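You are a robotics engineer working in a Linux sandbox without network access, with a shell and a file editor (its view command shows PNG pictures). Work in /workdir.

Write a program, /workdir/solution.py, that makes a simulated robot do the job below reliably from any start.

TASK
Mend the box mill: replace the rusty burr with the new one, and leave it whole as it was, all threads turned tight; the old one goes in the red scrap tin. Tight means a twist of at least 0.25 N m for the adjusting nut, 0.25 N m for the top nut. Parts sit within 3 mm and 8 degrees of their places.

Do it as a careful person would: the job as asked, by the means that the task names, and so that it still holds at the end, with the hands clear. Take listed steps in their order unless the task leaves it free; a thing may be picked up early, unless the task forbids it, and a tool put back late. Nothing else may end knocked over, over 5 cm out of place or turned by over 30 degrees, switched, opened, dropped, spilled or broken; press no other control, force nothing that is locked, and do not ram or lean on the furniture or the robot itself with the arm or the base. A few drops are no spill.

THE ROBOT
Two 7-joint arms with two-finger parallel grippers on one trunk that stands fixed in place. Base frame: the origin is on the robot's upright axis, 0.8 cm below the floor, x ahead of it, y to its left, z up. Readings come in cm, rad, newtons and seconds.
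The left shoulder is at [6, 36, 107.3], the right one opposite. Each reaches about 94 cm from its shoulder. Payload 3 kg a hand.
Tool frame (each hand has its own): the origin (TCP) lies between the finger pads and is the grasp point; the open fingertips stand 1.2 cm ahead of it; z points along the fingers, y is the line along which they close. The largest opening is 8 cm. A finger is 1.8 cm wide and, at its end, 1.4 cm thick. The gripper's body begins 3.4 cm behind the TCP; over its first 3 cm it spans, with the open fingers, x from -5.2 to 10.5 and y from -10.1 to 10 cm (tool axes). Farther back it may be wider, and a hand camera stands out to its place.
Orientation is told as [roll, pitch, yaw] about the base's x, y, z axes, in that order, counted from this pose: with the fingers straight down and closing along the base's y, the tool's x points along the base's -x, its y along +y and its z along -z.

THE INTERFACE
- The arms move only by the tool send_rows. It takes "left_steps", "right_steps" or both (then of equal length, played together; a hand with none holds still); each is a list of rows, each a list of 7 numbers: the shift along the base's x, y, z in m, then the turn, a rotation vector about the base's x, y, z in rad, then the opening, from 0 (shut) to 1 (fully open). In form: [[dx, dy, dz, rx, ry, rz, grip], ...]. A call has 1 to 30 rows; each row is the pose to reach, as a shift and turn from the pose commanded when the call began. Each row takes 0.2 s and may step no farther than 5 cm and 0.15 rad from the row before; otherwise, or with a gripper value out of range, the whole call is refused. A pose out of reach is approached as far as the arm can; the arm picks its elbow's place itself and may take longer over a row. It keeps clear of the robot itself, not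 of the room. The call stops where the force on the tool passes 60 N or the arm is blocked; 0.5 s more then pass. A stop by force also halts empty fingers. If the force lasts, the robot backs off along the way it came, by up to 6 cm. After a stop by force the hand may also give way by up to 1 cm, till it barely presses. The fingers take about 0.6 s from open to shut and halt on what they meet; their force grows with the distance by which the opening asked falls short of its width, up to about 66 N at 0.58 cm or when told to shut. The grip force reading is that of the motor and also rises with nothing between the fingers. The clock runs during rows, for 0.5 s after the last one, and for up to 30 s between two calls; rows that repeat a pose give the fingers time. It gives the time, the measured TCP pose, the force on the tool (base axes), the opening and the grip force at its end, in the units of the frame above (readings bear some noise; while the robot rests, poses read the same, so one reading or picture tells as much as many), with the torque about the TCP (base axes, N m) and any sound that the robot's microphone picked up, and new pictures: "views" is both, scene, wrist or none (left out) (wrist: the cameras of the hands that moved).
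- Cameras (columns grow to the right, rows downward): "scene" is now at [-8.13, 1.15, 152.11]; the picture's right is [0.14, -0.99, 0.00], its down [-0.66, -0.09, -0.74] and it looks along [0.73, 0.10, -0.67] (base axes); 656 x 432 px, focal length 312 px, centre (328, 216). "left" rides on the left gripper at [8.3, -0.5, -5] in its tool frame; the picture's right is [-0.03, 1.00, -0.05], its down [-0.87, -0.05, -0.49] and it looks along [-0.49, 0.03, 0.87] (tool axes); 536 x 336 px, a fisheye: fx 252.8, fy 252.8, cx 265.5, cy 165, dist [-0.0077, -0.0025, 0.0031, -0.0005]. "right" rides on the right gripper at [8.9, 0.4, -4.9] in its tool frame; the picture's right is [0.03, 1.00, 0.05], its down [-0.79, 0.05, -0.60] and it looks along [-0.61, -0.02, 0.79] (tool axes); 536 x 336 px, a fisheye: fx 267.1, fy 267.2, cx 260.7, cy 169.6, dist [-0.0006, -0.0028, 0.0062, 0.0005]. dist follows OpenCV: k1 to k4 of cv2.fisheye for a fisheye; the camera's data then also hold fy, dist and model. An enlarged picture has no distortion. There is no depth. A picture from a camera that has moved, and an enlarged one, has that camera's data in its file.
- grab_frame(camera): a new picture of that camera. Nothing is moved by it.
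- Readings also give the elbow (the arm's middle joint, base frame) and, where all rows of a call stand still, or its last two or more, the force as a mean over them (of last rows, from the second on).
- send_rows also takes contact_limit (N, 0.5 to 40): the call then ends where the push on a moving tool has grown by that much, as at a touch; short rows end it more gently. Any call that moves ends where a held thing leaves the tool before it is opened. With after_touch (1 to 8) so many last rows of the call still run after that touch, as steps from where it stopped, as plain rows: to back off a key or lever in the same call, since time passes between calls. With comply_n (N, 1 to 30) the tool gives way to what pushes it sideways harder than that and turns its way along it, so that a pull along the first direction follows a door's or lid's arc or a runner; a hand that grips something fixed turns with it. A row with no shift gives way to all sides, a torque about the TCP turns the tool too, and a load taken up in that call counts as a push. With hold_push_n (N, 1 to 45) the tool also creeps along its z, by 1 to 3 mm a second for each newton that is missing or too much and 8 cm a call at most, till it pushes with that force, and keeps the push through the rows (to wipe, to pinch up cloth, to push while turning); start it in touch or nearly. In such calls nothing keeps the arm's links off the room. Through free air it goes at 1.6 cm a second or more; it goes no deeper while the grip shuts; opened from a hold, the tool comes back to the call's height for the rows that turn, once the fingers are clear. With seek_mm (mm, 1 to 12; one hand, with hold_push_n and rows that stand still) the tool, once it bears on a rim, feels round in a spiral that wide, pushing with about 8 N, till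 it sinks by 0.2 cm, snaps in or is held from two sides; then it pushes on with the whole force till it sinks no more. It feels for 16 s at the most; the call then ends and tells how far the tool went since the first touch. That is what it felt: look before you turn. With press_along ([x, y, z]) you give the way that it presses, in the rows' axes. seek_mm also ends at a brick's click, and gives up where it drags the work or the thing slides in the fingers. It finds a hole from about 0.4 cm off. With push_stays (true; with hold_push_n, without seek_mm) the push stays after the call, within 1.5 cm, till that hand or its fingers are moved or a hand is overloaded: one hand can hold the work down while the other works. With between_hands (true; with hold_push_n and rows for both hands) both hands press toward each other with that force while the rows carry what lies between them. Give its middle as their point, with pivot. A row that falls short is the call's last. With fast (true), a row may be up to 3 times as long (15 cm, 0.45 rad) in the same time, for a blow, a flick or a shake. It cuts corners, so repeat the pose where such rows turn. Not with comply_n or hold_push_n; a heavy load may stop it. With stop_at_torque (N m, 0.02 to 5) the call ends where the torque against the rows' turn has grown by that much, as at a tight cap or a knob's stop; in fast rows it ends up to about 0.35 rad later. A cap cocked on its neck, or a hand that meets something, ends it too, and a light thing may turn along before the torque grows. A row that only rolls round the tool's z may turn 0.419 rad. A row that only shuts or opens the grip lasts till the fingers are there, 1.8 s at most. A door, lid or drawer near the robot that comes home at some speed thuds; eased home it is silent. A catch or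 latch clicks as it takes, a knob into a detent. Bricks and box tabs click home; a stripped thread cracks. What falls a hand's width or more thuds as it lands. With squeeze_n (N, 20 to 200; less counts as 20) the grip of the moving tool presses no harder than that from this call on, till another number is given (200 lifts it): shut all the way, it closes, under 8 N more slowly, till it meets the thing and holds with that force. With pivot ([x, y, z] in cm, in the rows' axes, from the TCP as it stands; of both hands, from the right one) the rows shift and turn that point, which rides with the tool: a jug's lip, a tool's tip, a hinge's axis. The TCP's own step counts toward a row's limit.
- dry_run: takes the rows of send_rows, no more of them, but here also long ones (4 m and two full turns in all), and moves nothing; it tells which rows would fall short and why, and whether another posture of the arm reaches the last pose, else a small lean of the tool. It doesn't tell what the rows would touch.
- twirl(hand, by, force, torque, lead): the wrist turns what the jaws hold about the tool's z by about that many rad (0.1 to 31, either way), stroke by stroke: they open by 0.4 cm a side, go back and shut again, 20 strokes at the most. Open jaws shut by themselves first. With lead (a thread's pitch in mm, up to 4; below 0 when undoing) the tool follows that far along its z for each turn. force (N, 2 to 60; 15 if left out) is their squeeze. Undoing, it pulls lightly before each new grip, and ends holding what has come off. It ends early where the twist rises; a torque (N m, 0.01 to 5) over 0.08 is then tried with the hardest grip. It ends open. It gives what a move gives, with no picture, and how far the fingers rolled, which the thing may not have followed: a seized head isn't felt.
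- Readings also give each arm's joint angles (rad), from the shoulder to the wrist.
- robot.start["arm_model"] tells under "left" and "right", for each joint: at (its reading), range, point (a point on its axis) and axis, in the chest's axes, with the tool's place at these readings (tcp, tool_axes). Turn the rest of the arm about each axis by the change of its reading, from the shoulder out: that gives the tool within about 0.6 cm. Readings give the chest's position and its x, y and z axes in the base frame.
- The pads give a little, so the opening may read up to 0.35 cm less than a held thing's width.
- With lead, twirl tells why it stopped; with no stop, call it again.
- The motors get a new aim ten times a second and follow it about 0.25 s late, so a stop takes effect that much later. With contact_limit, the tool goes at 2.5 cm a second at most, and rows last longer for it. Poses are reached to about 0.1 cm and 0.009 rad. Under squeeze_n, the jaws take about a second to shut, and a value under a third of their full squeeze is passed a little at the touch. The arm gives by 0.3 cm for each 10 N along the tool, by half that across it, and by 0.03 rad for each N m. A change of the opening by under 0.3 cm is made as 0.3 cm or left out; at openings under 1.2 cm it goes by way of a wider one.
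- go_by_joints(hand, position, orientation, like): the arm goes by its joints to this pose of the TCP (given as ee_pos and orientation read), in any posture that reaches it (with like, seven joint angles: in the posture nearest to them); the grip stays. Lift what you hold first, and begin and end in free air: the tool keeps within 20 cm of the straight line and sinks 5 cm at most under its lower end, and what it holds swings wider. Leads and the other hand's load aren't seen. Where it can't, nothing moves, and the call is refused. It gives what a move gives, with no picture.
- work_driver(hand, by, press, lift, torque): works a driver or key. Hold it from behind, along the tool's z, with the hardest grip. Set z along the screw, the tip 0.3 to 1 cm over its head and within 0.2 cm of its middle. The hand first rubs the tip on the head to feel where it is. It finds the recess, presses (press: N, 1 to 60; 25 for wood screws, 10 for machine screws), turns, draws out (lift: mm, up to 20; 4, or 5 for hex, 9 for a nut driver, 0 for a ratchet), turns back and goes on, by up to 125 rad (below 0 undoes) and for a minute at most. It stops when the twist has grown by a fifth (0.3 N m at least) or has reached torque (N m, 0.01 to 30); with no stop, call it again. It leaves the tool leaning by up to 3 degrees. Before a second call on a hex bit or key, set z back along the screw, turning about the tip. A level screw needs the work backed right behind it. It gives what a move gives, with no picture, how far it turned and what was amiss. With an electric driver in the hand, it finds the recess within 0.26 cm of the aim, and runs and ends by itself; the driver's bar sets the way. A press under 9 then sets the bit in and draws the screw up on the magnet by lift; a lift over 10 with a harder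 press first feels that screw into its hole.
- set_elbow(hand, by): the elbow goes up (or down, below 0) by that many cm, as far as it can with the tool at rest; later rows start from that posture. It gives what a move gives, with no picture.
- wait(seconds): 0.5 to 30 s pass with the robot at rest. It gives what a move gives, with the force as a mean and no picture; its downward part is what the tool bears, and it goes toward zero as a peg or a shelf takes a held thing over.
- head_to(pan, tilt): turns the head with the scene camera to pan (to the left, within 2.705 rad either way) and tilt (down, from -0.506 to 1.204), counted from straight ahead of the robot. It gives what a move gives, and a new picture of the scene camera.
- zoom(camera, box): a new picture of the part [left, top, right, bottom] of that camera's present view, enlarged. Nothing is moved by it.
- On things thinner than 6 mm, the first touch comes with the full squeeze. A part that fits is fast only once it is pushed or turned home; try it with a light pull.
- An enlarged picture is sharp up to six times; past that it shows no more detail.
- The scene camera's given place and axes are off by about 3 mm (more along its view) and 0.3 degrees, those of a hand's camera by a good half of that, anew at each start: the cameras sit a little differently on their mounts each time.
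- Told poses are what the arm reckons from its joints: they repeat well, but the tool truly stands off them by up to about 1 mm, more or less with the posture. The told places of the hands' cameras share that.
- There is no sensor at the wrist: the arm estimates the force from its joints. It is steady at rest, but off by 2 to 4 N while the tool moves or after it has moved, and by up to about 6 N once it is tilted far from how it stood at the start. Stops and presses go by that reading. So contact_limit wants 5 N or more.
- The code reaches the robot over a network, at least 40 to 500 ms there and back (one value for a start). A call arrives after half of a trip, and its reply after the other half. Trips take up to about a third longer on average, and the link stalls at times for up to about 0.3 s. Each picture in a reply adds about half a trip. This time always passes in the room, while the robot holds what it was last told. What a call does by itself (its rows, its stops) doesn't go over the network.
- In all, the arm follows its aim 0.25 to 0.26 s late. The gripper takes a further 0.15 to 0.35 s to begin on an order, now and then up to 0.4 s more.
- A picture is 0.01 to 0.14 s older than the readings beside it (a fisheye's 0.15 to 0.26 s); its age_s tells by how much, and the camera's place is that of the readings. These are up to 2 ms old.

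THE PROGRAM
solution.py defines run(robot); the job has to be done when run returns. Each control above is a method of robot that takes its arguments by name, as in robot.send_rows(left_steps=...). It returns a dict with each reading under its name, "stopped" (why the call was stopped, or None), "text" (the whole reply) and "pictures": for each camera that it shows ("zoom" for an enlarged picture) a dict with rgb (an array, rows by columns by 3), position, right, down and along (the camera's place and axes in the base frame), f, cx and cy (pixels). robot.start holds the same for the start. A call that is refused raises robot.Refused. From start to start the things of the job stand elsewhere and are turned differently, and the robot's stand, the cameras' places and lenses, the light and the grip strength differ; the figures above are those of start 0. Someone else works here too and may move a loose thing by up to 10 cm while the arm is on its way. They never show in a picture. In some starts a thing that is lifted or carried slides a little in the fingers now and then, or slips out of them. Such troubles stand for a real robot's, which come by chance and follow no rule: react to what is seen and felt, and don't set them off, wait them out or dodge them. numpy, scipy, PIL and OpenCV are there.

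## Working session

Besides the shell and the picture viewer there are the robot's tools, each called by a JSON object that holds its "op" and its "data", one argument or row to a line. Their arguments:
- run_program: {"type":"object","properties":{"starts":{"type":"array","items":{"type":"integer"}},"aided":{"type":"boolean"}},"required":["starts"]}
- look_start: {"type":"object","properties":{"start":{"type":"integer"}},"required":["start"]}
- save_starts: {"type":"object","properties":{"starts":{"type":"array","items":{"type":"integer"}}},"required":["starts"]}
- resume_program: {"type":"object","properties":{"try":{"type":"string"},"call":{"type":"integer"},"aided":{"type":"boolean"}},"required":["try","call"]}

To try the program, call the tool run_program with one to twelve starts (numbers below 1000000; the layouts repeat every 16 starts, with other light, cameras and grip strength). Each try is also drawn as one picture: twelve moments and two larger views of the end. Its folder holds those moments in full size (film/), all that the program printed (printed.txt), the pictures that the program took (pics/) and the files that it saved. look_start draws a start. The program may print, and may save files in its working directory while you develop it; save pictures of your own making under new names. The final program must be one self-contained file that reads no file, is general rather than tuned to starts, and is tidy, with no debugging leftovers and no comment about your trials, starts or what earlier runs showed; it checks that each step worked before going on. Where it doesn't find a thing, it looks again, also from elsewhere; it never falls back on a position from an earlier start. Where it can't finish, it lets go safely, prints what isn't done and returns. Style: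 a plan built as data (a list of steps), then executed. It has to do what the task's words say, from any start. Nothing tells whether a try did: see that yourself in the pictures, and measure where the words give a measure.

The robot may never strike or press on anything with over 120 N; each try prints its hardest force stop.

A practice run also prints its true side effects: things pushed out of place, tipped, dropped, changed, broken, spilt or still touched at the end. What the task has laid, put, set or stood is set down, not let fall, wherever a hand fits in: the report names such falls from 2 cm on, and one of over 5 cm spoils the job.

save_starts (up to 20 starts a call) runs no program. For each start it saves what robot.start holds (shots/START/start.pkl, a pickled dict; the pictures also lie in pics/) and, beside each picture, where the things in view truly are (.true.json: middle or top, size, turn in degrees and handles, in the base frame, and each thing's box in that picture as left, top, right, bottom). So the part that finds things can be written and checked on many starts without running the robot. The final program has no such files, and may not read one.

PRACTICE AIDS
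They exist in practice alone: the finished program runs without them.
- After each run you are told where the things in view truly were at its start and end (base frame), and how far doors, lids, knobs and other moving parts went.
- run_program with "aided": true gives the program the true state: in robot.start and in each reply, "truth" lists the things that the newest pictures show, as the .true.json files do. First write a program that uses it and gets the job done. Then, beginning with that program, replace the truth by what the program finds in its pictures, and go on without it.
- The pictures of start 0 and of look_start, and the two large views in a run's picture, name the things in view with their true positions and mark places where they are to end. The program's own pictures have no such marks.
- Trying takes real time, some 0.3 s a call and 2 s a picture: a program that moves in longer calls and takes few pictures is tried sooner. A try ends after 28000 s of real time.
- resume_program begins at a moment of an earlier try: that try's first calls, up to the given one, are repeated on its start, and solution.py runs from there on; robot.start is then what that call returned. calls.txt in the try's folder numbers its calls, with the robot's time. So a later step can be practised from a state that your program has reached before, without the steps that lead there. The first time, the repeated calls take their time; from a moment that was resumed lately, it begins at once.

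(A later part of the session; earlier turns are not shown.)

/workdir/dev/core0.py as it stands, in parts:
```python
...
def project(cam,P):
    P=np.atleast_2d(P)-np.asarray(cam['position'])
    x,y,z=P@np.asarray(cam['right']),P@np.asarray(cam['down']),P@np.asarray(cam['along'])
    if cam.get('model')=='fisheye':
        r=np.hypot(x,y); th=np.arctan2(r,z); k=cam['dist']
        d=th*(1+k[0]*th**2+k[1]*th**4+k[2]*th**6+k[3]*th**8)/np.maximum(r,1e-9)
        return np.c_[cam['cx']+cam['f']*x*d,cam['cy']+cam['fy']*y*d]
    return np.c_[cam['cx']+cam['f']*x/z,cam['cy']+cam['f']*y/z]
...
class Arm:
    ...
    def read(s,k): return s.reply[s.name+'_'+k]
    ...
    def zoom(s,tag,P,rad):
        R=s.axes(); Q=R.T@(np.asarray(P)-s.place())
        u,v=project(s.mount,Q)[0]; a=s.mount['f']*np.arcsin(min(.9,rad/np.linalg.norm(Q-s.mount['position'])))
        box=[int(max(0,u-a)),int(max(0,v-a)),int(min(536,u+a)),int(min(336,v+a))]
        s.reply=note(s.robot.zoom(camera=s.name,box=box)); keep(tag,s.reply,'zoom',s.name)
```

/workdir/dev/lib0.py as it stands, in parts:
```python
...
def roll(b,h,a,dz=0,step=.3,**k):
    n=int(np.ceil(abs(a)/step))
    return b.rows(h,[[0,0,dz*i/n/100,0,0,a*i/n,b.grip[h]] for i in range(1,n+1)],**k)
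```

View /workdir/pics/m.png

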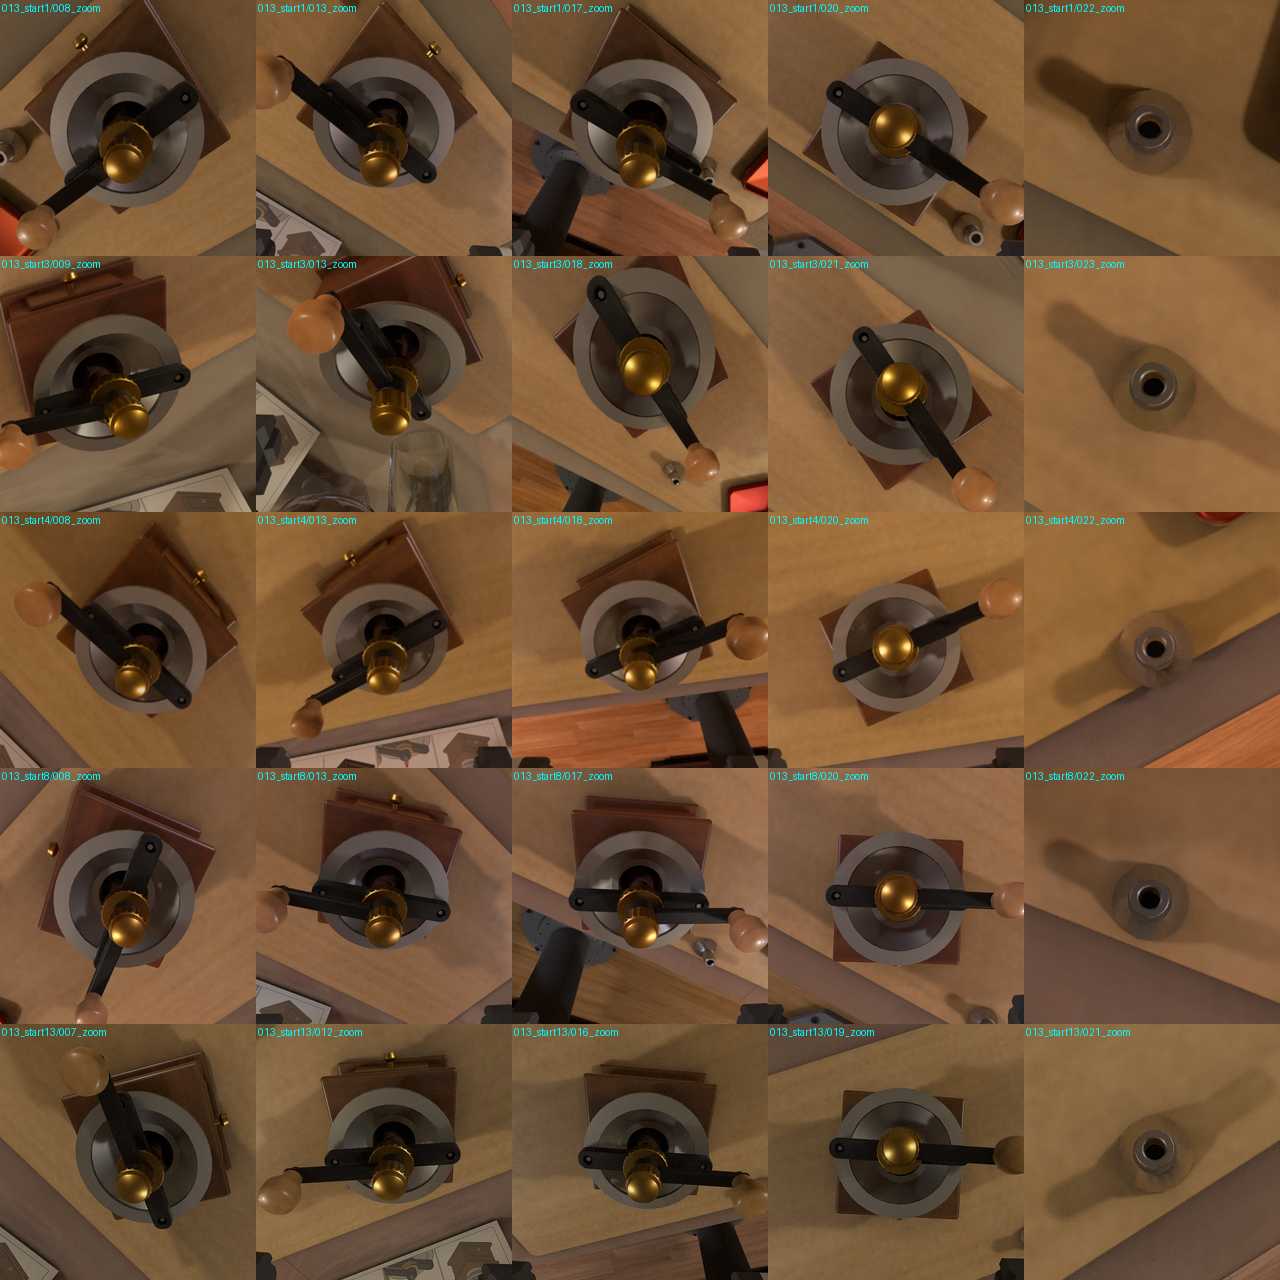

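```bash
cd /workdir
cat > dev/data.py <<'EOF'
import json,glob,pickle,numpy as np,cv2
def pic(f):
    d=json.load(open(f[:-4]+'.json')); d={k:(np.array(v) if isinstance(v,list) else v) for k,v in d.items()}
    d['rgb']=cv2.imread(f)[:,:,::-1].copy(); return d
def zooms(run): return [pic(f) for f in sorted(glob.glob(f'/workdir/runs/{run}/pics/*zoom.png'),key=lambda f:int(f.split('/')[-1].split('_')[0]))]
def truth(s):
    th={}
    for c in ('scene','right','left'):
        for t in json.load(open(f'/workdir/shots/{s}/pics/000_{c}.true.json'))['things']:
            if 'centre' in t and 'size' in t: th[t['name']]=t
    return th
def start(s): return pickle.load(open(f'/workdir/shots/{s}/start.pkl','rb'))
def sheet(ims,cols,w,out='/workdir/pics/m.png',labels=None):
    ims=[cv2.resize(np.ascontiguousarray(i),None,fx=w/max(i.shape[:2]),fy=w/max(i.shape[:2]),interpolation=cv2.INTER_AREA) for i in ims]
    h=max(i.shape[0] for i in ims); M=np.zeros((h*((len(ims)+cols-1)//cols),w*cols,3),np.uint8)
    for k,i in enumerate(ims):
        if i.ndim==2: i=np.dstack([i]*3)
        i=np.ascontiguousarray(i.clip(0,255).astype(np.uint8))
        if labels: cv2.putText(i,str(labels[k]),(2,12),0,.42,(0,255,255),1)
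        M[k//cols*h:k//cols*h+i.shape[0],k%cols*w:k%cols*w+i.shape[1]]=i[:,:w]
    cv2.imwrite(out,M[:,:,::-1])
EOF
python3 - <<'EOF'
import sys; sys.path.insert(0,'dev')
from data import *
sheet([zooms(f'013_start{s}')[0] for s in (0,3,4,11,13,8)],2,620)
EOF
```

```text
Traceback (most recent call last):
  File "<stdin>", line 3, in <module>
  File "/workdir/dev/data.py", line 14, in sheet
    ims=[cv2.resize(np.ascontiguousarray(i),None,fx=w/max(i.shape[:2]),fy=w/max(i.shape[:2]),interpolation=cv2.INTER_AREA) for i in ims]
                                                          ^^^^^^^
AttributeError: 'dict' object has no attribute 'shape'
```

View /workdir/pics/m.png

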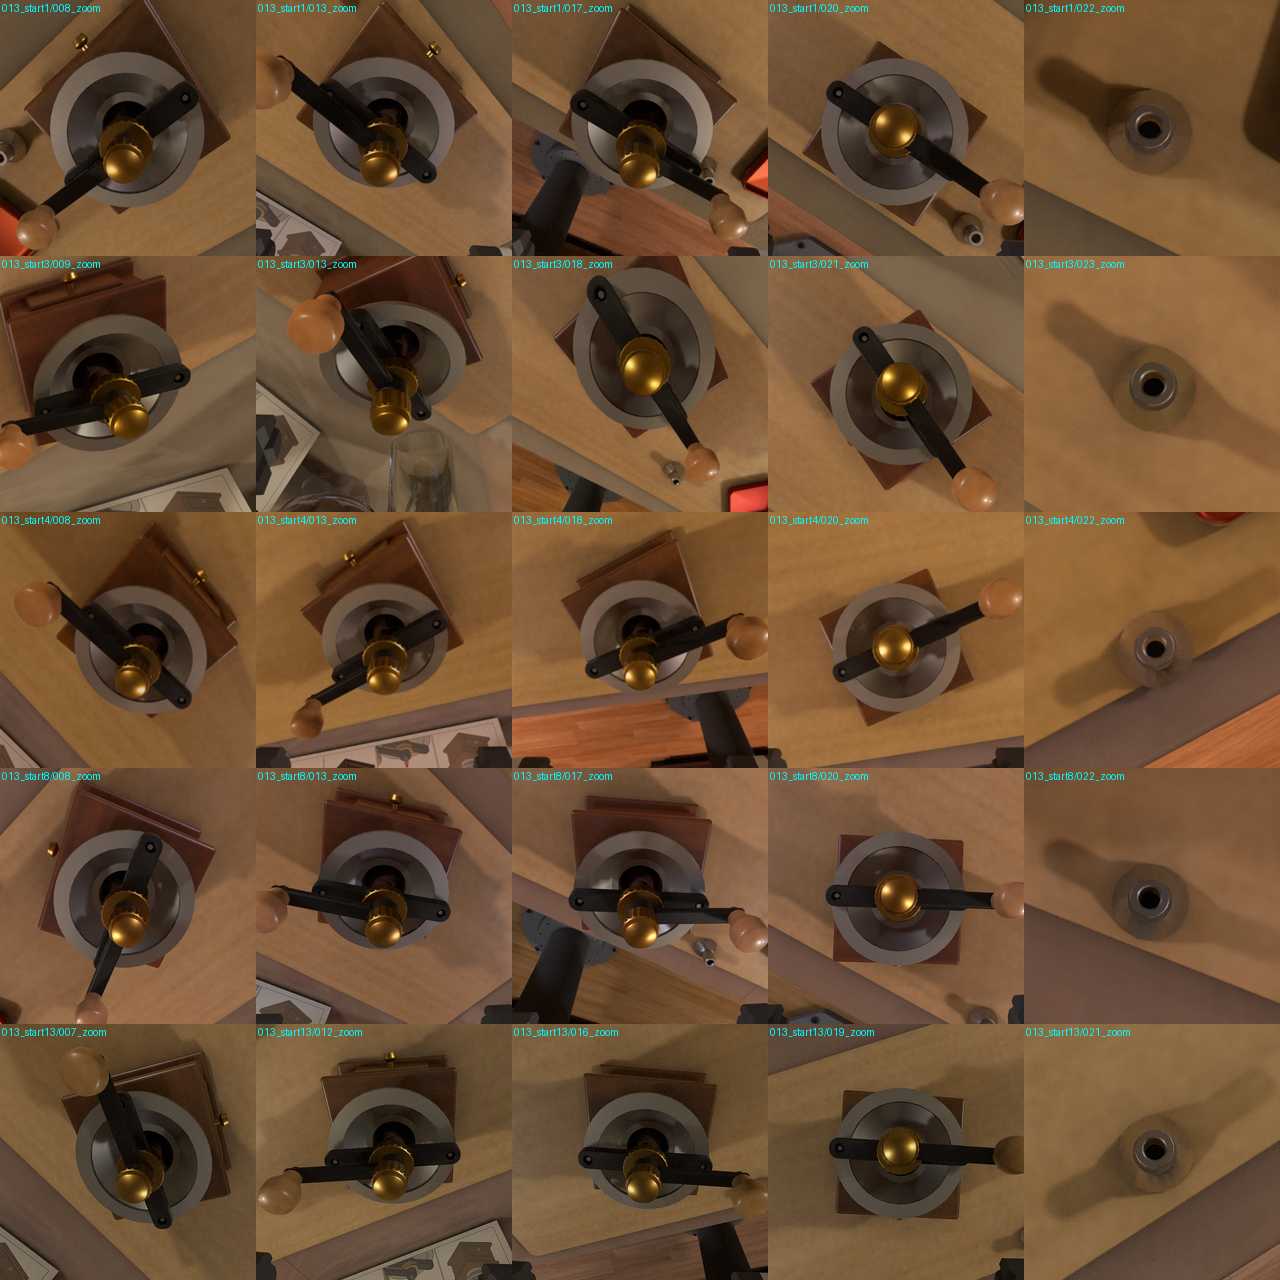

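{"op": "save_starts", "data": {
  "starts": [16,17,18,19,20,21,22,23,24,25,26,27,28,29,30,31,32,35,43,44]
}}

```text
shots/16: start.pkl, pics/000_scene.true.json, pics/000_right.true.json, pics/000_left.true.json
shots/17: start.pkl, pics/000_scene.true.json, pics/000_right.true.json, pics/000_left.true.json
shots/18: start.pkl, pics/000_scene.true.json, pics/000_right.true.json, pics/000_left.true.json
shots/19: start.pkl, pics/000_scene.true.json, pics/000_right.true.json, pics/000_left.true.json
shots/20: start.pkl, pics/000_scene.true.json, pics/000_right.true.json, pics/000_left.true.json
shots/21: start.pkl, pics/000_scene.true.json, pics/000_right.true.json, pics/000_left.true.json
shots/22: start.pkl, pics/000_scene.true.json, pics/000_right.true.json, pics/000_left.true.json
shots/23: start.pkl, pics/000_scene.true.json, pics/000_right.true.json, pics/000_left.true.json
shots/24: start.pkl, pics/000_scene.true.json, pics/000_right.true.json, pics/000_left.true.json
shots/25: start.pkl, pics/000_scene.true.json, pics/000_right.true.json, pics/000_left.true.json
shots/26: start.pkl, pics/000_scene.true.json, pics/000_right.true.json, pics/000_left.true.json
shots/27: start.pkl, pics/000_scene.true.json, pics/000_right.true.json, pics/000_left.true.json
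shots/28: start.pkl, pics/000_scene.true.json, pics/000_right.true.json, pics/000_left.true.json
shots/29: start.pkl, pics/000_scene.true.json, pics/000_right.true.json, pics/000_left.true.json
shots/30: start.pkl, pics/000_scene.true.json, pics/000_right.true.json, pics/000_left.true.json
shots/31: start.pkl, pics/000_scene.true.json, pics/000_right.true.json, pics/000_left.true.json
shots/32: start.pkl, pics/000_scene.true.json, pics/000_right.true.json, pics/000_left.true.json
shots/35: start.pkl, pics/000_scene.true.json, pics/000_right.true.json, pics/000_left.true.json
shots/43: start.pkl, pics/000_scene.true.json, pics/000_right.true.json, pics/000_left.true.json
shots/44: start.pkl, pics/000_scene.true.json, pics/000_right.true.json, pics/000_left.true.json
```

```bash
cd /workdir; mkdir -p dev/src; cat > dev/src/10_geometry.py <<'EOF'
import cv2
import numpy as np
from scipy.ndimage import map_coordinates
from scipy.optimize import least_squares
from scipy.spatial.transform import Rotation

# ---------------------------------------------------------------- geometry

UP = np.array([0.0, 0.0, 1.0])
FINGERS_DOWN = np.diag([-1.0, 1.0, -1.0])


def spin(vector):
    return Rotation.from_rotvec(vector).as_matrix()


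def posed(yaw, pitch=0.0, roll=0.0):
    return Rotation.from_euler("xyz", [roll, pitch, yaw]).as_matrix()


def heading(angle):
    return np.array([np.cos(angle), np.sin(angle), 0.0])


def bearing(vector):
    return float(np.arctan2(vector[1], vector[0]))


def span(vector):
    return float(np.hypot(vector[0], vector[1]))


def wrap(angle, period=2 * np.pi):
    return (angle + period / 2) % period - period / 2


def at_height(point, z):
    return np.array([point[0], point[1], z])


def project(cam, points):
    """Pixels at which a camera sees the points."""
    rel = np.asarray(points, float) - cam["position"]
    x, y, z = rel @ cam["right"], rel @ cam["down"], rel @ cam["along"]
    if cam.get("model") == "fisheye":
        r = np.maximum(np.hypot(x, y), 1e-9)
        angle = np.arctan2(r, z)
        gain = angle * np.polyval([*cam["dist"][::-1], 1.0], angle ** 2) / r
    else:
        gain = 1 / np.maximum(z, 1e-3)
    return np.stack([cam["cx"] + cam["f"] * x * gain,
                     cam["cy"] + cam.get("fy", cam["f"]) * y * gain], -1)


def in_picture(pic, pixels, margin=1):
    height, width = pic["rgb"].shape[:2]
    return np.all((pixels > margin) & (pixels < [width - margin, height - margin]), -1)


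class Chart:
    """A picture redrawn from straight above, true to scale on one level plane."""

    def __init__(self, pic, middle, half, cell):
        steps = [np.arange(-round(h / cell), round(h / cell) + 1) * cell for h in half]
        x, y = np.meshgrid(*steps, indexing="ij")
        self.cell = cell
        self.points = np.dstack([x, y, 0 * x]) + middle
        pixels = project(pic, self.points)
        self.seen = in_picture(pic, pixels)
        blur = 0.4 * cell * pic["f"] / np.linalg.norm(middle - pic["position"])
        smooth = cv2.GaussianBlur(pic["rgb"].astype(np.float32), (0, 0), max(blur, 0.4))
        self.rgb = cv2.remap(smooth, (pixels - 0.5).astype(np.float32), None,
                             cv2.INTER_LINEAR, borderMode=cv2.BORDER_REPLICATE)
        self.log = np.log(self.rgb + 6)

    def offsets(self, reach, yaw=0.0):
        """Coordinates of a square of cells, along and across a direction."""
        steps = np.arange(-round(reach / self.cell), round(reach / self.cell) + 1) * self.cell
        x, y = np.meshgrid(steps, steps, indexing="ij")
        return x * np.cos(yaw) + y * np.sin(yaw), y * np.cos(yaw) - x * np.sin(yaw)

    def peak(self, score):
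        cell = np.unravel_index(np.argmax(score), score.shape)
        return float(score[cell]), self.points[cell].copy()


def mean_under(field, mask):
    """The mean of a field under a mask, for every place of the mask's middle."""
    kernel = mask.astype(np.float32)
    return cv2.filter2D(field.astype(np.float32), -1, kernel / kernel.sum(),
                        borderType=cv2.BORDER_REPLICATE)


EOF
cat > dev/src/30_room.py <<'EOF'
# ---------------------------------------------------------------- the board

BOARD_HALF = np.array([14.5, 31.7])
WORKTOP_HEIGHT = 77.2


class Board:
    """The mending board: middle of its top, direction of its short side, half sides."""

    def __init__(self, middle, yaw, half):
        self.middle, self.yaw, self.half = middle, yaw, half

    def inset(self, points):
        """How far inside the board's edge the points lie."""
        local = (np.asarray(points) - self.middle) @ posed(self.yaw)
        return np.min(self.half - np.abs(local[..., :2]), -1)

    def corners(self, margin):
        signs = np.array([[1, 1, 0], [1, -1, 0], [-1, -1, 0], [-1, 1, 0]])
        return self.middle + signs * [*(self.half + margin), 0] @ posed(self.yaw).T


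def find_board(pic, height):
    """The rectangle of the board's size that is yellower than its surroundings on all sides."""
    chart = Chart(pic, np.array([72.0, 10.0, height]), (55, 95), 0.5)
    warm = (chart.log[..., :2].mean(-1) - 0.7 * chart.log[..., 2])
    found = []
    for yaw in np.radians(np.arange(-36, 37, 3)):
        local = chart.offsets(40, yaw)
        steps = []
        for axis in (0, 1):
            beside = np.abs(local[1 - axis]) < BOARD_HALF[1 - axis] - 2
            for sign in (1, -1):
                out = sign * local[axis] - BOARD_HALF[axis]
                steps.append(mean_under(warm, beside & (np.abs(out + 2) < 1.5))
                             - mean_under(warm, beside & (np.abs(out - 2) < 1.5)))
        score = np.sqrt(np.clip(steps, 0, None)).mean(0) * chart.seen
        found.append((*chart.peak(score), yaw))
    score, middle, yaw = max(found, key=lambda item: item[0])
    if score < 0.22:
        return None
    half = BOARD_HALF.copy()
    local = (chart.points - middle) @ posed(yaw)
    for axis in (0, 1):
        beside = np.abs(local[..., 1 - axis]) < BOARD_HALF[1 - axis] - 3
        places = BOARD_HALF[axis] + np.arange(-4, 4.1, 0.5)
        edges = []
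        for sign in (1, -1):
            profile = np.array([np.median(warm[beside & (np.abs(sign * local[..., axis] - p) < 0.3)])
                                for p in places])
            edges.append(places[1 + np.argmax(profile[:-2] - profile[2:])])
        half[axis] = np.mean(edges)
        middle = middle + posed(yaw)[:, axis] * (edges[0] - edges[1]) / 2
    return Board(middle, yaw, half)


def spot_mill(pic, board):
    """Roughly where the mill stands: the big dark block on the board."""
    chart = Chart(pic, board.middle, (45, 50), 0.5)
    inset = board.inset(chart.points)
    green = chart.log[..., 1]
    dark = np.clip((np.median(green[inset > 0]) - green) / 0.7, 0, 1)
    x, y = chart.offsets(8)
    score, blot = chart.peak(mean_under(dark, np.hypot(x / 8, y / 5.5) < 1) * (inset > 0))
    if score < 0.6:
        return None
    eye = pic["position"]
    return at_height(blot + (eye - blot) * 4.5 / (eye[2] - blot[2]), blot[2])


EOF
cat > dev/t_board.py <<'EOF'
import sys,os,time; sys.path.insert(0,'/workdir/dev')
from data import *
for f in sorted(glob.glob('/workdir/dev/src/[1-3]*.py')): exec(open(f).read())
for s in sorted(map(int,os.listdir('shots'))):
    p=start(s)['pictures']['scene']; T=truth(s); t=time.time()
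    b=find_board(p,77.2); m=b and spot_mill(p,b); B=T.get('mending board'); M=T['mill bridge']
    print(s,b and (b.half*2), B and b and ((b.middle-B['centre'])[:2].round(1),round(np.degrees(b.yaw)-90-B['yaw'])), m is not None and (m-M['centre'])[:2].round(1),M['centre'],M['size'][0],M['yaw'],T['new burr']['centre'][:2],T['new burr']['tilt'])
print(time.time()-t)
EOF
python3 dev/t_board.py | sed 's/array//g'
```

```text
0 [27.5 65.9] None [-3.3  3.1] [63.0, 16.9, 90.5] 11.6 -73.0 [59.4, 5.3] 0
1 [27.  65.9] (([ 6.4, 36. ]), 1) [ 3.  37.6] [70.2, -14.4, 89.8] 11.2 -102.0 [63.3, -26.2] 0
2 [28.  62.9] None [-4.  -1.8] [73.5, 6.8, 87.9] 10.8 -71.0 [58.2, 3.6] 0
3 [29.  63.9] None [-8.8 87.8] [80.1, -6.0, 88.4] 11.1 -125.0 [65.0, -16.6] 0
4 [31.  63.9] (([-1. , -0.3]), 0) [-3. -1.] [75.4, 10.6, 87.1] 10.0 -84.0 [61.5, -8.6] 0
5 [29.  64.4] (([-5.3, 41.3]), 15) [-7.1 33.8] [58.7, 21.5, 87.7] 10.5 -56.0 [63.2, 5.7] 0
6 [30.5 62.9] (([ 1.2, -0.1]), -2) [-2.4 -1.4] [71.2, 16.7, 90.1] 11.1 -108.0 [68.3, 5.1] 0
7 [30.  60.9] (([-0.4,  0.2]), 1) [-2.4 -1.1] [61.6, 29.2, 88.4] 10.8 -77.0 [57.7, 9.1] 0
8 [26.5 64.9] (([ 1.1, 43. ]), 3) [-6.2 33.3] [68.4, -3.6, 88.0] 10.1 -68.0 [60.1, -17.1] 0
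9 [29.  65.9] (([-1.1,  0.8]), -1) [-3.5 -1.2] [73.0, 25.9, 88.0] 10.3 -101.0 [67.7, 13.8] 0
10 [26.5 60.4] (([ 15.7, -17. ]), 4) [-3.2 -3.6] [58.4, 44.2, 89.3] 10.9 -57.0 [61.3, 32.7] 0
11 [28.  65.4] (([-2.3, 36.1]), 5) [-4.8  5.4] [74.3, 21.8, 89.9] 11.7 -88.0 [62.4, 22.1] 0
12 [27.5 59.4] None [ 1.6 76.4] [74.6, 13.9, 88.4] 10.4 -106.0 [65.2, -6.0] 0
13 [27.  62.9] (([-0.6, 43. ]), 3) [-12.2  32.3] [70.9, 1.7, 87.5] 10.1 -115.0 [57.1, -9.0] 0
14 [27.5 60.9] None [-2.6  5. ] [77.5, 20.2, 89.0] 11.6 -108.0 [66.7, -4.9] 0
15 [29.5 60.9] None [-4.2 -1.5] [79.2, 14.0, 89.4] 10.9 -100.0 [64.1, 6.1] 0
16 [26.5 65.9] (([-9. , 38.4]), 6) [-3.3  2.4] [64.0, 18.1, 90.5] 11.6 -88.0 [58.8, 7.3] 0
17 [30.5 64.9] None [45.6 17. ] [70.2, -14.4, 89.8] 11.2 -102.0 [63.3, -26.2] 0
18 [28.5 63.9] (([-1.5,  0.9]), -1) [-4.2 -0.5] [73.5, 6.8, 87.9] 10.8 -71.0 [58.2, 3.6] 0
19 [27.  61.4] (([18.8, 39.9]), 25) [-1.1  3. ] [80.1, -6.0, 88.4] 11.1 -125.0 [64.9, -16.6] 0
20 [30.5 63.4] (([-2.3, -1. ]), 0) [-4.7 -1.2] [75.4, 10.6, 87.1] 10.0 -84.0 [61.5, -8.6] 0
21 [30.  62.4] (([-1.3, -0. ]), 0) [-2.4 -1.8] [58.7, 21.5, 87.7] 10.5 -56.0 [63.2, 5.7] 0
22 [31.  63.4] (([1.5, 0.8]), -2) [-2.1 -1.1] [71.2, 16.7, 90.1] 11.1 -108.0 [68.3, 5.1] 0
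23 [29.5 60.4] None [-3.6 -1.4] [61.6, 29.2, 88.4] 10.8 -77.0 [57.7, 9.1] 0
24 [27.  65.4] (([ 2.4, 41.7]), 3) [-4.5 32.2] [68.4, -3.6, 88.1] 10.1 -68.0 [60.1, -17.1] 0
25 [32.5 62.9] None [-5.  4.] [73.0, 25.9, 88.0] 10.3 -101.0 [67.7, 13.8] 0
26 [28.5 62.4] (([ 8.9, 41.8]), 22) [35.1 13.6] [58.4, 44.2, 89.3] 10.9 -57.0 [61.3, 32.7] 0
27 [28.5 66.4] (([-7.2, 36.4]), -16) [-33.3  10. ] [74.3, 21.8, 89.9] 11.7 -88.0 [62.4, 22.1] 0
28 [29.  63.4] None [-3.2  0.7] [74.6, 13.9, 88.4] 10.4 -106.0 [65.2, -6.0] 0
29 [30.  64.9] None [-2.8 -1. ] [70.9, 1.7, 87.5] 10.1 -115.0 [57.1, -9.0] 0
30 [27.5 61.9] None [-5.4  4.5] [77.5, 20.2, 89.0] 11.6 -108.0 [66.7, -4.9] 0
31 [29.5 61.4] None [-3.3 -0.3] [79.2, 14.0, 89.4] 10.9 -100.0 [64.1, 6.1] 0
32 [27.5 64.4] None [-20.8  31.5] [63.0, 16.9, 90.5] 11.6 -73.0 [59.4, 5.3] 0
35 [25.  61.4] (([12.8, 78.9]), 19) [-6.8 89.1] [80.1, -6.0, 88.4] 11.1 -125.0 [64.9, -16.6] 0
43 [25.5 65.4] None [ 2.1 36. ] [74.3, 21.8, 89.9] 11.7 -88.0 [62.4, 22.1] 0
44 [28.5 63.4] (([-0.6, -0.2]), 1) [-3.4 -1.2] [74.6, 13.9, 88.4] 10.4 -106.0 [65.2, -6.1] 0
0.9507887363433838
numpy/_core/fromnumeric.py:3860: RuntimeWarning: Mean of empty slice.
  return _methods._mean(a, axis=axis, dtype=dtype,
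numpy/_core/_methods.py:144: RuntimeWarning: invalid value encountered in divide
  ret = ret.dtype.type(ret / rcount)
```

```bash
cd /workdir; python3 - <<'EOF'
import sys; sys.path.insert(0,'dev')
from data import *
for f in sorted(glob.glob('/workdir/dev/src/[1-3]*.py')): exec(open(f).read())
ims=[];L=[]
for s in (1,3,8,11,26,35,43,27):
    c=Chart(start(s)['pictures']['scene'],np.array([72,10,77.2]),(40,80),.5)
    ims+= [c.rgb[::-1,::-1]*1.3, ((c.log[...,:2].mean(-1)-c.log[...,2])*250)[::-1,::-1]]; L+=[s,s]
sheet(ims,4,300,labels=L)
EOF
```

```text
(no output)
```

View /workdir/pics/m.png

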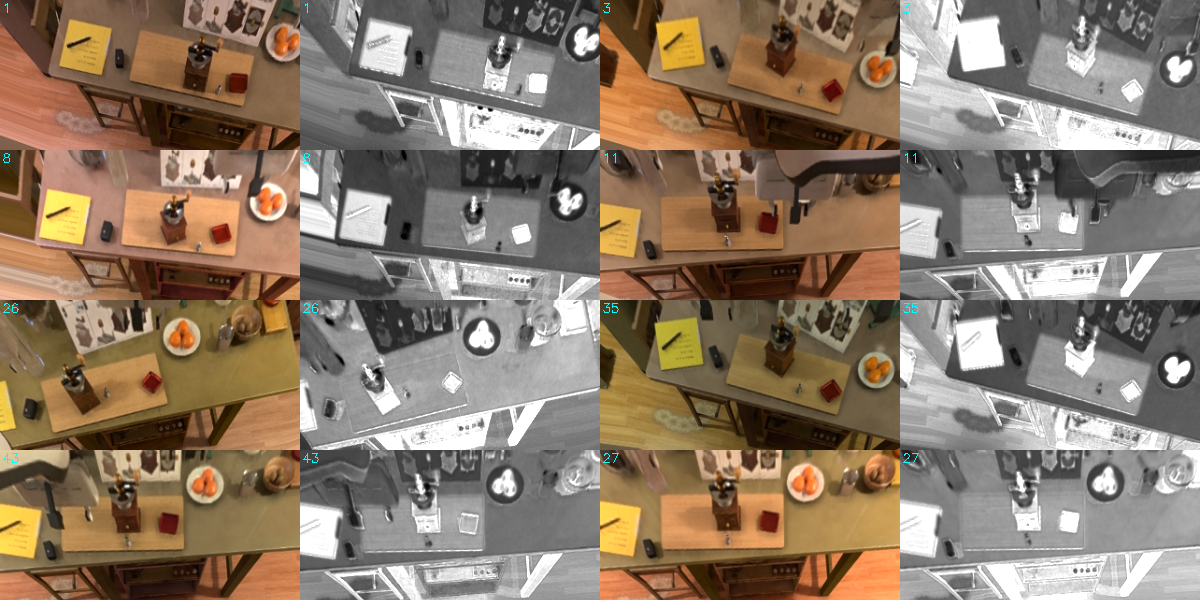

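```bash
cd /workdir; python3 - <<'EOF'
s=open('dev/src/30_room.py').read()
s=s[:s.index('def find_board')]+'''def spot_mill(pic, height):
    """Roughly where the mill stands: a dark reddish box under a grey hopper, on an even ground."""
    x, y = np.meshgrid(np.arange(40, 100.0), np.arange(-60, 80.0))
    places = np.c_[x.ravel(), y.ravel(), np.full(x.size, height)]
    ahead = (places - pic["position"]) * [1, 1, 0]
    ahead /= np.linalg.norm(ahead, axis=1, keepdims=True)
    colours = np.log(cv2.GaussianBlur(pic["rgb"].astype(np.float32), (0, 0), 1.2) + 6)

    def sample(offsets):
        points = [places + a * ahead + b * np.cross(UP, ahead) + c * UP for a, b, c in offsets]
        return cv2.remap(colours, (project(pic, points) - 0.5).astype(np.float32), None,
                         cv2.INTER_LINEAR)

    around = sample([(a, b, 0) for a in (-7, -3, 1, 5, 9) for b in (-9, 9)]
                    + [(-9.5, b, 0) for b in (-5, 0, 5)])
    ground = np.median(around, 0)
    box = sample([(-5, b, c) for b in (-4.5, -2.5, 2.5, 4.5) for c in (1, 3.5, 6, 8)]) - ground
    hopper = sample([r * heading(a) + 11 * UP for r in (3, 4.5) for a in range(6)]) - ground
    score = (np.exp(-np.sum((around - ground) ** 2, -1) / 0.3).mean(0)
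             * (np.clip(-box[..., 1] / 0.6, 0, 1)
                * np.clip((box[..., 0] - box[..., 1] + 0.04) / 0.1, 0, 1)).mean(0)
             * (np.clip(-hopper[..., 0] / 0.4, 0, 1)
                * np.clip((hopper[..., 2] - hopper[..., 0]) / 0.25, 0, 1)).mean(0))
    print(score.max().round(2),score[np.linalg.norm(places-places[score.argmax()],axis=1)>8].max().round(2),end=' ') #DEV
    return places[np.argmax(score)] if score.max() > 0.25 else None


def find_board(pic, mill):
    """The board round the mill: a rectangle of straight edges with one colour inside."""
    chart = Chart(pic, mill, (45, 65), 0.4)
    away = np.linalg.norm(chart.points - mill, axis=-1)
    colour = np.median(chart.log[(away > 9) & (away < 13)], 0)
    tint = chart.log - colour
    alike = np.exp(-(tint.mean(-1) / 0.4) ** 2 - tint.var(-1) / 0.003)
    slopes = np.gradient(cv2.GaussianBlur(chart.log, (0, 0), 0.8), chart.cell, axis=(0, 1))

    def edges(yaw):
        along, across = (np.linalg.norm(slopes[0] * np.cos(a) + slopes[1] * np.sin(a), axis=-1)
                         for a in (yaw, yaw + np.pi / 2))
        return [np.clip((a - 3 * b) / 0.08, 0, 1) for a, b in ((along, across), (across, along))]

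    found = []
    for yaw in np.radians(np.arange(-36, 37, 1.5)):
        local = chart.offsets(38, yaw)
        out = np.maximum(*(np.abs(local[k]) - BOARD_HALF[k] for k in (0, 1)))
        score = 2 * mean_under(alike, np.abs(out + 3) < 1.5)
        for axis, edge in enumerate(edges(yaw)):
            for sign in (1, -1):
                line = (np.abs(sign * local[axis] - BOARD_HALF[axis]) < 0.25) & (out < 0.25)
                score += cv2.dilate(mean_under(edge, line), np.ones((5, 9), np.uint8))
        found.append((*chart.peak(score * (away < 22)), yaw))
    score, middle, yaw = max(found, key=lambda item: item[0])
    print(round(score,1),end=' ') #DEV
    if score < 2.2:
        return None
    half = BOARD_HALF.copy()
    local = (chart.points - middle) @ posed(yaw)
    for axis, edge in enumerate(edges(yaw)):
        beside = np.abs(local[..., 1 - axis]) < BOARD_HALF[1 - axis] - 3
        places = BOARD_HALF[axis] + np.arange(-3.2, 3.3, 0.4)
        sides = []
        for sign in (1, -1):
            profile = np.array([edge[beside & (np.abs(sign * local[..., axis] - p) < 0.25)].mean()
                                for p in places])
            sides.append(places[np.argmax(profile >= 0.6 * profile.max())] + 0.3)
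        half[axis] = np.mean(sides)
        middle = middle + posed(yaw)[:, axis] * (sides[0] - sides[1]) / 2
    return Board(middle, yaw, half)


'''
open('dev/src/30_room.py','w').write(s)
EOF
cat > dev/t_board.py <<'EOF'
import sys,os,time; sys.path.insert(0,'/workdir/dev')
from data import *
for f in sorted(glob.glob('/workdir/dev/src/[1-3]*.py')): exec(open(f).read())
for s in sorted(map(int,os.listdir('shots'))):
    p=start(s)['pictures']['scene']; T=truth(s); t=time.time(); z=T['wooden box mill']['foot_top_z'][0]
    B=T.get('mending board'); M=T['mill bridge']
    m=spot_mill(p,77.2); b=find_board(p,at_height(M['centre'],z))
    print(s,m is not None and (m-M['centre'])[:2].round(1),b and (b.half*2).round(1), B and b and ((b.half*2-B['size'][1::-1]).round(1),(b.middle-B['centre'])[:2].round(1),round(np.degrees(b.yaw)-90-B['yaw'])))
print(time.time()-t)
EOF
python3 dev/t_board.py | sed 's/array//g;s/[()]//g;s/  */ /g'
```

```text
0.72 0.27 3.8 0 [0. 0.1] [26.8 62.4] None
0.67 0.35 4.4 1 [-1.2 1.4] [26.8 61.6] [-1.1, -1.4], [-1.5, 0. ], 0
0.7 0.13 4.3 2 [-0.5 0.2] [26. 63.6] None
0.68 0.29 4.2 3 [0.9 0. ] [28. 62.8] None
0.68 0.2 4.9 4 [-1.4 -0.6] [29.2 64.4] [-0.7, -0. ], [ 0.3, -0.3], 0
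0.55 0.2 5.0 5 [-1.7 -0.5] [28.8 62.4] [-0.8, -0.9], [-0.1, -0. ], 0
0.59 0.19 4.0 6 [0.8 0.3] [28.4 62. ] [-0.7, 0. ], [ 0.2, -0. ], 0
0.69 0.16 4.9 7 [-0.6 -0.2] [28.8 61.2] [-0.2, 0. ], [0.5, 0.3], 0
0.45 0.24 5.1 8 [-2.4 0.6] [29.2 60.8] [-0.7, -0.7], [-0.6, 1.2], 0
0.6 0.32 4.9 9 [0. 1.1] [27.2 65.2] [-1.1, -0.4], [-0.4, 0.7], 0
0.72 0.14 4.8 10 [-0.4 0.8] [27.6 63.2] [-0.7, -0.3], [-0.4, 0.4], 1
0.77 0.41 4.4 11 [-0.3 0.2] [28.4 65.2] [-0.3, -0. ], [-0. , -0.5], 0
0.75 0.21 4.9 12 [1.4 1.1] [27.2 62.8] None
0.69 0.24 5.1 13 [-0.9 0.3] [28.8 64.8] [-0.4, -0.5], [-0.3, 0.3], 0
0.76 0.26 4.6 14 [ 0.5 -1.2] [29.6 61.6] None
0.76 0.25 4.7 15 [-1.2 0. ] [27.2 60.4] None
0.75 0.18 4.6 16 [2. 1.9] [26.8 62. ] [-1.2, -0.9], [-0.5, 0.1], 0
0.56 0.49 3.0 17 [-0.2 0.4] [26.8 62.8] None
0.75 0.23 4.8 18 [-1.5 1.2] [27.2 64.4] [-0.8, 0.1], [-0.4, 1.2], 0
0.66 0.31 4.6 19 [-0.1 0. ] [28.4 63.6] [0.1, 0.1], [ 0.4, -0.5], 0
0.7 0.21 5.0 20 [-2.4 -1.6] [28.8 63.2] [-1.1, -1.2], [-1.3, -1. ], 0
0.64 0.14 4.6 21 [-1.7 -0.5] [28.4 62.8] [-1.2, -0.5], [-0.4, 0.3], 0
0.62 0.18 3.8 22 [2.8 1.3] [28.8 62. ] [-0.3, 0. ], [0.6, 0.4], 0
0.73 0.19 4.9 23 [-1.6 -0.2] [28.4 60.8] None
0.49 0.18 4.7 24 [ 1.6 -0.4] [30. 62.] [0.1, 0.5], [ 1. , -0.1], 0
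0.57 0.26 4.4 25 [0. 0.1] [27.2 65.2] None
0.69 0.19 4.8 26 [-0.4 -0.2] [27.6 62.8] [-0.7, -0.7], [-0.3, -0.1], 1
0.76 0.29 5.0 27 [ 0.7 -0.8] [28.4 65.2] [-0.3, -0. ], [ 0.8, -0.9], -1
0.73 0.36 4.9 28 [-0.6 0.1] [26.8 62.4] None
0.7 0.18 4.9 29 [ 0.1 -1.7] [28.8 64.8] None
0.76 0.17 4.8 30 [-0.5 -0.2] [30. 61.6] None
0.81 0.23 4.2 31 [0.8 2. ] [28.8 60.8] None
0.69 0.31 3.7 32 [1. 0.1] [27.6 61.6] None
0.67 0.27 4.7 35 [-1.1 0. ] [27.6 62.8] [-0.7, -0.7], [-0.7, 0.3], 0
0.73 0.22 4.2 43 [-0.3 0.2] [28. 64.8] None
0.71 0.18 4.8 44 [0.4 0.1] [27.6 62.8] [-0.6, -0.6], [0.1, 0. ], 0
1.3865785598754883
```

```bash
cd /workdir
sed -i 's/^from scipy.ndimage import map_coordinates$//; s/^from scipy.optimize import least_squares$/from scipy.optimize import least_squares\nfrom scipy.spatial import ConvexHull/' dev/src/10_geometry.py; sed -i '3{/^$/d}' dev/src/10_geometry.py
cat > dev/src/20_shapes.py <<'EOF'
# ---------------------------------------------------------------- shapes
# Sizes are in cm for a mill of scale 1; the scale is measured on the mill at hand.

class Shape:
    """A thing as convex solids, and as circles (x, z, radius, facing) on its level faces."""

    def __init__(self, solids, circles=()):
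        self.solids, self.circles = list(solids), list(circles)
        self.walls = [np.unique(ConvexHull(s).equations.round(4), axis=0) for s in self.solids]


def lathe(profile, x=0.0):
    """The corners of a solid of revolution with this profile of (radius, z)."""
    angles = np.linspace(0, 2 * np.pi, 40, endpoint=False)
    return np.array([r * heading(a) + [x, 0, z] for r, z in profile for a in angles])


def block(xs, ys, zs):
    return np.array([[x, y, z] for x in xs for y in ys for z in zs], float)


RIM_Z, RIM_OUTER, RIM_INNER = 11.2, 5.2, 4.2
BOX_HALF, BOX_TOP, SPINDLE_TOP = 5.9, 7.9, 15.6
PIN_X, KNOB_X = 4.55, 7.3

RIM = Shape([], [(0, RIM_Z, RIM_OUTER, 1), (0, RIM_Z, RIM_INNER, 1)])
BURR = Shape([lathe([(1.7, 0), (0.95, 1.8)]), lathe([(0.8, 1.8), (0.8, 3.3)])],
             [(0, 3.3, 0.48, 1)])
BRIDGE = Shape([np.vstack([lathe([(0.8, 0), (0.8, 0.9)], x) for x in (-4.6, 4.6)]),
                lathe([(1.3, 0), (1.3, 0.9)])],
               [(0, 0.9, 0.48, 1), (-PIN_X, 0.9, 0.4, 1), (PIN_X, 0.9, 0.4, 1)])
ADJUSTER = Shape([lathe([(1.68, 0), (1.68, 1.0)])], [(0, 1.0, 0.5, 1)])
HANDLE = Shape([lathe([(1.0, 0), (1.0, 1.3)]), block((0.8, KNOB_X), (-0.6, 0.6), (0.4, 0.9)),
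                lathe([(0.65, 1.3), (1.25, 3.0), (1.2, 3.6), (0.7, 4.0)], KNOB_X)],
               [(0, 1.3, 0.48, 1)])
TOP_NUT = Shape([lathe([(1.18, 0), (1.18, 1.2), (1.05, 1.7), (0.6, 2.1)])])


class Pose:
    """Where a shape is: its origin, its axes as columns, and its scale."""

    def __init__(self, origin, axes, scale):
        self.origin, self.axes, self.scale = np.asarray(origin, float), axes, scale

    @property
    def yaw(self):
        return bearing(self.axes[:, 0])

    def out(self, points):
        return self.origin + self.scale * np.asarray(points, float) @ self.axes.T

    def into(self, points):
        return (points - self.origin) @ self.axes / self.scale

    def moved(self, change):
        """The pose after a change of (shift, turn about the origin, growth)."""
        return Pose(self.origin + change[:3], spin(change[3:6]) @ self.axes,
                    self.scale * (1 + change[6]))


# ---------------------------------------------------------------- fitting shapes to pictures

def hidden(points, eye, walls):
    """Which points a convex solid hides from the eye."""
    depth = points @ walls[:, :3].T + walls[:, 3] + 0.02
    rate = (eye - points) @ walls[:, :3].T
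    cross = -depth / np.where(np.abs(rate) < 1e-9, 1e-9, rate)
    return (np.where(rate < 0, cross, 0).max(1, initial=0)
            < np.where(rate >= 0, cross, 1).min(1, initial=1))


def outline(shape, pose, cam, screens=()):
    """Points on a shape's visible edges and the edges' directions, in the shape's frame."""
    eye = pose.into(cam["position"])
    points, tangents = [], []
    for index, solid in enumerate(shape.solids):
        pixels = project(cam, pose.out(solid)).astype(np.float32)
        loop = solid[cv2.convexHull(pixels, returnPoints=False)[:, 0]]
        sides = np.roll(loop, -1, 0) - loop
        lengths = np.linalg.norm(sides, axis=1)
        ends = np.cumsum(lengths)
        marks = np.arange(0.01, ends[-1], 0.12)
        side = np.searchsorted(ends, marks)
        way = sides[side] / lengths[side, None]
        spots = loop[side] + way * (marks - ends[side] + lengths[side])[:, None]
        bare = np.ones(len(spots), bool)
        for walls in shape.walls[:index] + shape.walls[index + 1:]:
            bare &= (spots @ walls[:, :3].T + walls[:, 3]).max(1) > 0.05
        points.append(spots[bare])
        tangents.append(way[bare])
    for x, z, radius, facing in shape.circles:
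        if (eye[2] - z) * facing > 0:
            rays = np.array([heading(a) for a in np.arange(0, 2 * np.pi, 0.12 / radius)])
            points.append(radius * rays + [x, 0, z])
            tangents.append(np.cross(UP, rays))
    points, tangents = np.vstack(points), np.vstack(tangents)
    shown = in_picture(cam, project(cam, pose.out(points)), 4)
    for other, place in [(shape, pose), *screens]:
        for walls in other.walls:
            shown &= ~hidden(place.into(pose.out(points)), place.into(cam["position"]), walls)
    return points[shown], tangents[shown]


def nearest_edges(pic, points, ahead, reach):
    """For each point of an outline, the picture's edge within reach (cm) across it.

    Gives the edges' pixels, their normals in cm for each pixel, and how distinct they are.
    """
    if "tones" not in pic:
        pic["tones"] = np.log(cv2.GaussianBlur(pic["rgb"].astype(np.float32), (0, 0), 1.0) + 20)
    pixels = project(pic, points)
    along = project(pic, ahead) - pixels
    along /= np.maximum(np.linalg.norm(along, axis=1, keepdims=True), 1e-9)
    normals = along[:, ::-1] * [1, -1]
    per_cm = pic["f"] / np.mean((points - pic["position"]) @ pic["along"])
    width = max(reach * per_cm, 2.5)
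    steps = np.arange(-np.ceil(width) - 1, np.ceil(width) + 1.1, 0.5)
    lines = pixels[:, None] + steps[:, None] * normals[:, None] - 0.5
    strips = np.mean([cv2.remap(pic["tones"], (lines + k * along[:, None]).astype(np.float32), None,
                                cv2.INTER_LINEAR, borderMode=cv2.BORDER_REPLICATE)
                      for k in (-2, 0, 2)], 0)
    slope = np.linalg.norm(strips[:, 4:] - strips[:, :-4], axis=-1)
    steps = steps[2:-2]
    crest = (slope[:, 1:-1] >= slope[:, :-2]) & (slope[:, 1:-1] >= slope[:, 2:])
    merit = crest * np.sqrt(slope[:, 1:-1]) * np.exp(-0.5 * (steps[1:-1] / width) ** 2)
    rows, best = np.arange(len(points)), 1 + np.argmax(merit, 1)
    before, top, after = (slope[rows, best + k] for k in (-1, 0, 1))
    offset = steps[best] + np.clip(0.25 * (after - before) / (2 * top - before - after + 1e-6), -0.5, 0.5)
    distinct = np.clip((top - 0.02) / 0.04, 0, 1) * crest[rows, best - 1]
    return pixels + offset[:, None] * normals, normals / per_cm, distinct


def corrected(pic, error):
    """A picture with its camera shifted and turned by an error given in the camera's axes."""
    axes = np.array([pic["right"], pic["down"], pic["along"]], float).T
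    right, down, along = (axes @ spin(error[3:])).T
    return {**pic, "position": pic["position"] + axes @ error[:3],
            "right": right, "down": down, "along": along}


def freedoms(*changes):
    """Ways in which a pose may change, each as (kind, direction, how far it usually does)."""
    rows = np.zeros((len(changes), 13))
    for row, (kind, direction, size) in zip(rows, changes):
        first = {"shift": 0, "turn": 3, "grow": 6, "camera shift": 7, "camera turn": 10}[kind]
        row[first:first + len(direction)] = np.multiply(direction, size)
    return rows


class Fit:
    """A shape's pose, drawn onto the edges in some pictures within the given freedoms."""

    def __init__(self, shape, pose, pics, free, reaches=(0.4, 0.25, 0.12, 0.06), screens=()):
        amounts = np.zeros(len(free))
        self.pose, self.camera_error, self.support = pose, np.zeros(6), 0.0

        def misses(values, matches):
            change = values @ free
            place = pose.moved(change)
            return np.concatenate([
                np.sum((project(corrected(pic, change[7:]), place.out(points)) - edges) * normals, 1)
                for pic, points, edges, normals, _ in matches])

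        for reach in reaches:
            matches = []
            for pic in pics:
                cam = corrected(pic, self.camera_error)
                points, tangents = outline(shape, self.pose, cam, screens)
                if len(points) > 8:
                    matches.append((pic, points, *nearest_edges(
                        cam, self.pose.out(points), self.pose.out(points + 0.01 * tangents), reach)))
                    pic["tones"] = cam["tones"]
            if not matches:
                self.support = 0.0
                return
            distinct = np.concatenate([match[-1] for match in matches])
            for softness in (reach, reach / 2, reach / 3, reach / 3):
                weights = np.sqrt(distinct) / (1 + (misses(amounts, matches) / softness) ** 2)
                amounts = least_squares(lambda v: np.r_[weights * misses(v, matches) / 0.08, v],
                                        amounts, method="lm", max_nfev=4 * len(free) + 4).x
            change = amounts @ free
            self.pose, self.camera_error = pose.moved(change), change[7:]
            self.support = float(np.mean(distinct * (np.abs(misses(amounts, matches)) < 0.035)))


EOF
cat >> dev/data.py <<'EOF'
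def draw(G,pic,items,screens=(),gain=1.4):
    im=(pic['rgb']*gain).clip(0,255).astype(np.uint8).copy()
    for sh,po in items:
        p,_=G['outline'](sh,po,pic,screens)
        for u,v in G['project'](pic,po.out(p)): cv2.circle(im,(int(round((u-.5)*8)),int(round((v-.5)*8))),6,(0,255,0),-1,cv2.LINE_AA,3)
    return im
EOF
cat > dev/t_rim.py <<'EOF'
import sys,os,time; sys.path.insert(0,'/workdir/dev')
from data import *
for f in sorted(glob.glob('/workdir/dev/src/[1-3]*.py')): exec(open(f).read())
np.set_printoptions(precision=3,suppress=True,linewidth=200)
E=np.eye(3)
FREE=freedoms(*[('shift',e,1) for e in E],('grow',[1],.1),*[('camera shift',e,.2) for e in E],*[('camera turn',e,.004) for e in E])
for s in (0,1,3,4,8,10,11,13):
    Z=zooms(f'013_start{s}')[2:8]; T=truth(s); z=T['wooden box mill']['foot_top_z'][0]; M=T['mill bridge']; sc=T['wooden box mill']['size'][2]/15.6
    P=Pose(at_height(M['centre'],z),posed(np.radians(M['yaw'])),sc)
    for r in (5.2,4.2):
        t=time.time(); f=Fit(Shape([],[(0,RIM_Z,r,1)]),P,Z,FREE,(.4,.3,.2,.12,.06))
        print(s,round(r*f.pose.scale/sc,3),f.pose.out([0,0,RIM_Z])-P.out([0,0,RIM_Z]),f.camera_error,round(f.support,2),round(time.time()-t,1))
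EOF
python3 dev/t_rim.py
```

```text
0 5.204 [-0.077  0.019  0.025] [-0.1    0.285 -0.161  0.     0.002  0.002] 0.68 0.3
0 4.075 [-0.076  0.02   0.092] [-0.102  0.288 -0.237 -0.     0.002  0.002] 0.7 0.3
1 5.212 [ 0.014 -0.042  0.136] [ 0.205  0.184  0.235  0.004  0.    -0.006] 0.6 0.3
1 4.097 [ 0.002 -0.018  0.132] [ 0.198  0.16   0.114  0.004 -0.    -0.003] 0.56 0.3
3 5.278 [ 0.034  0.035 -0.248] [ 0.029 -0.052 -0.133 -0.001 -0.002  0.001] 0.63 0.3
3 4.097 [ 0.014  0.017 -0.119] [ 0.018 -0.046 -0.038 -0.001 -0.002  0.002] 0.63 0.3
4 5.212 [-0.033  0.016 -0.029] [-0.018 -0.155  0.13   0.001  0.002  0.005] 0.6 0.3
4 4.077 [-0.037 -0.009 -0.044] [ 0.005 -0.12   0.136  0.003  0.001  0.006] 0.64 0.3
8 5.167 [0.02  0.007 0.016] [ 0.234 -0.099  0.43  -0.001 -0.001 -0.   ] 0.51 0.3
8 4.074 [0.014 0.011 0.022] [ 0.238 -0.101  0.289 -0.001 -0.001 -0.001] 0.52 0.3
10 5.181 [-0.054 -0.008  0.006] [ 0.071 -0.114  0.075  0.005 -0.001 -0.001] 0.83 0.3
10 4.046 [-0.048 -0.015  0.065] [ 0.075 -0.17   0.069  0.002 -0.001 -0.002] 0.8 0.3
11 5.261 [ 0.017 -0.007 -0.067] [ 0.18  -0.008  0.306  0.001 -0.001 -0.006] 0.65 0.3
11 4.126 [ 0.021 -0.01  -0.033] [ 0.19  -0.038  0.228 -0.001 -0.002 -0.004] 0.65 0.3
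13 5.267 [0.02  0.068 0.004] [-0.216  0.175  0.046  0.003  0.009  0.008] 0.67 0.3
13 4.129 [0.024 0.061 0.025] [-0.174  0.196  0.066  0.004  0.008  0.008] 0.69 0.3
```

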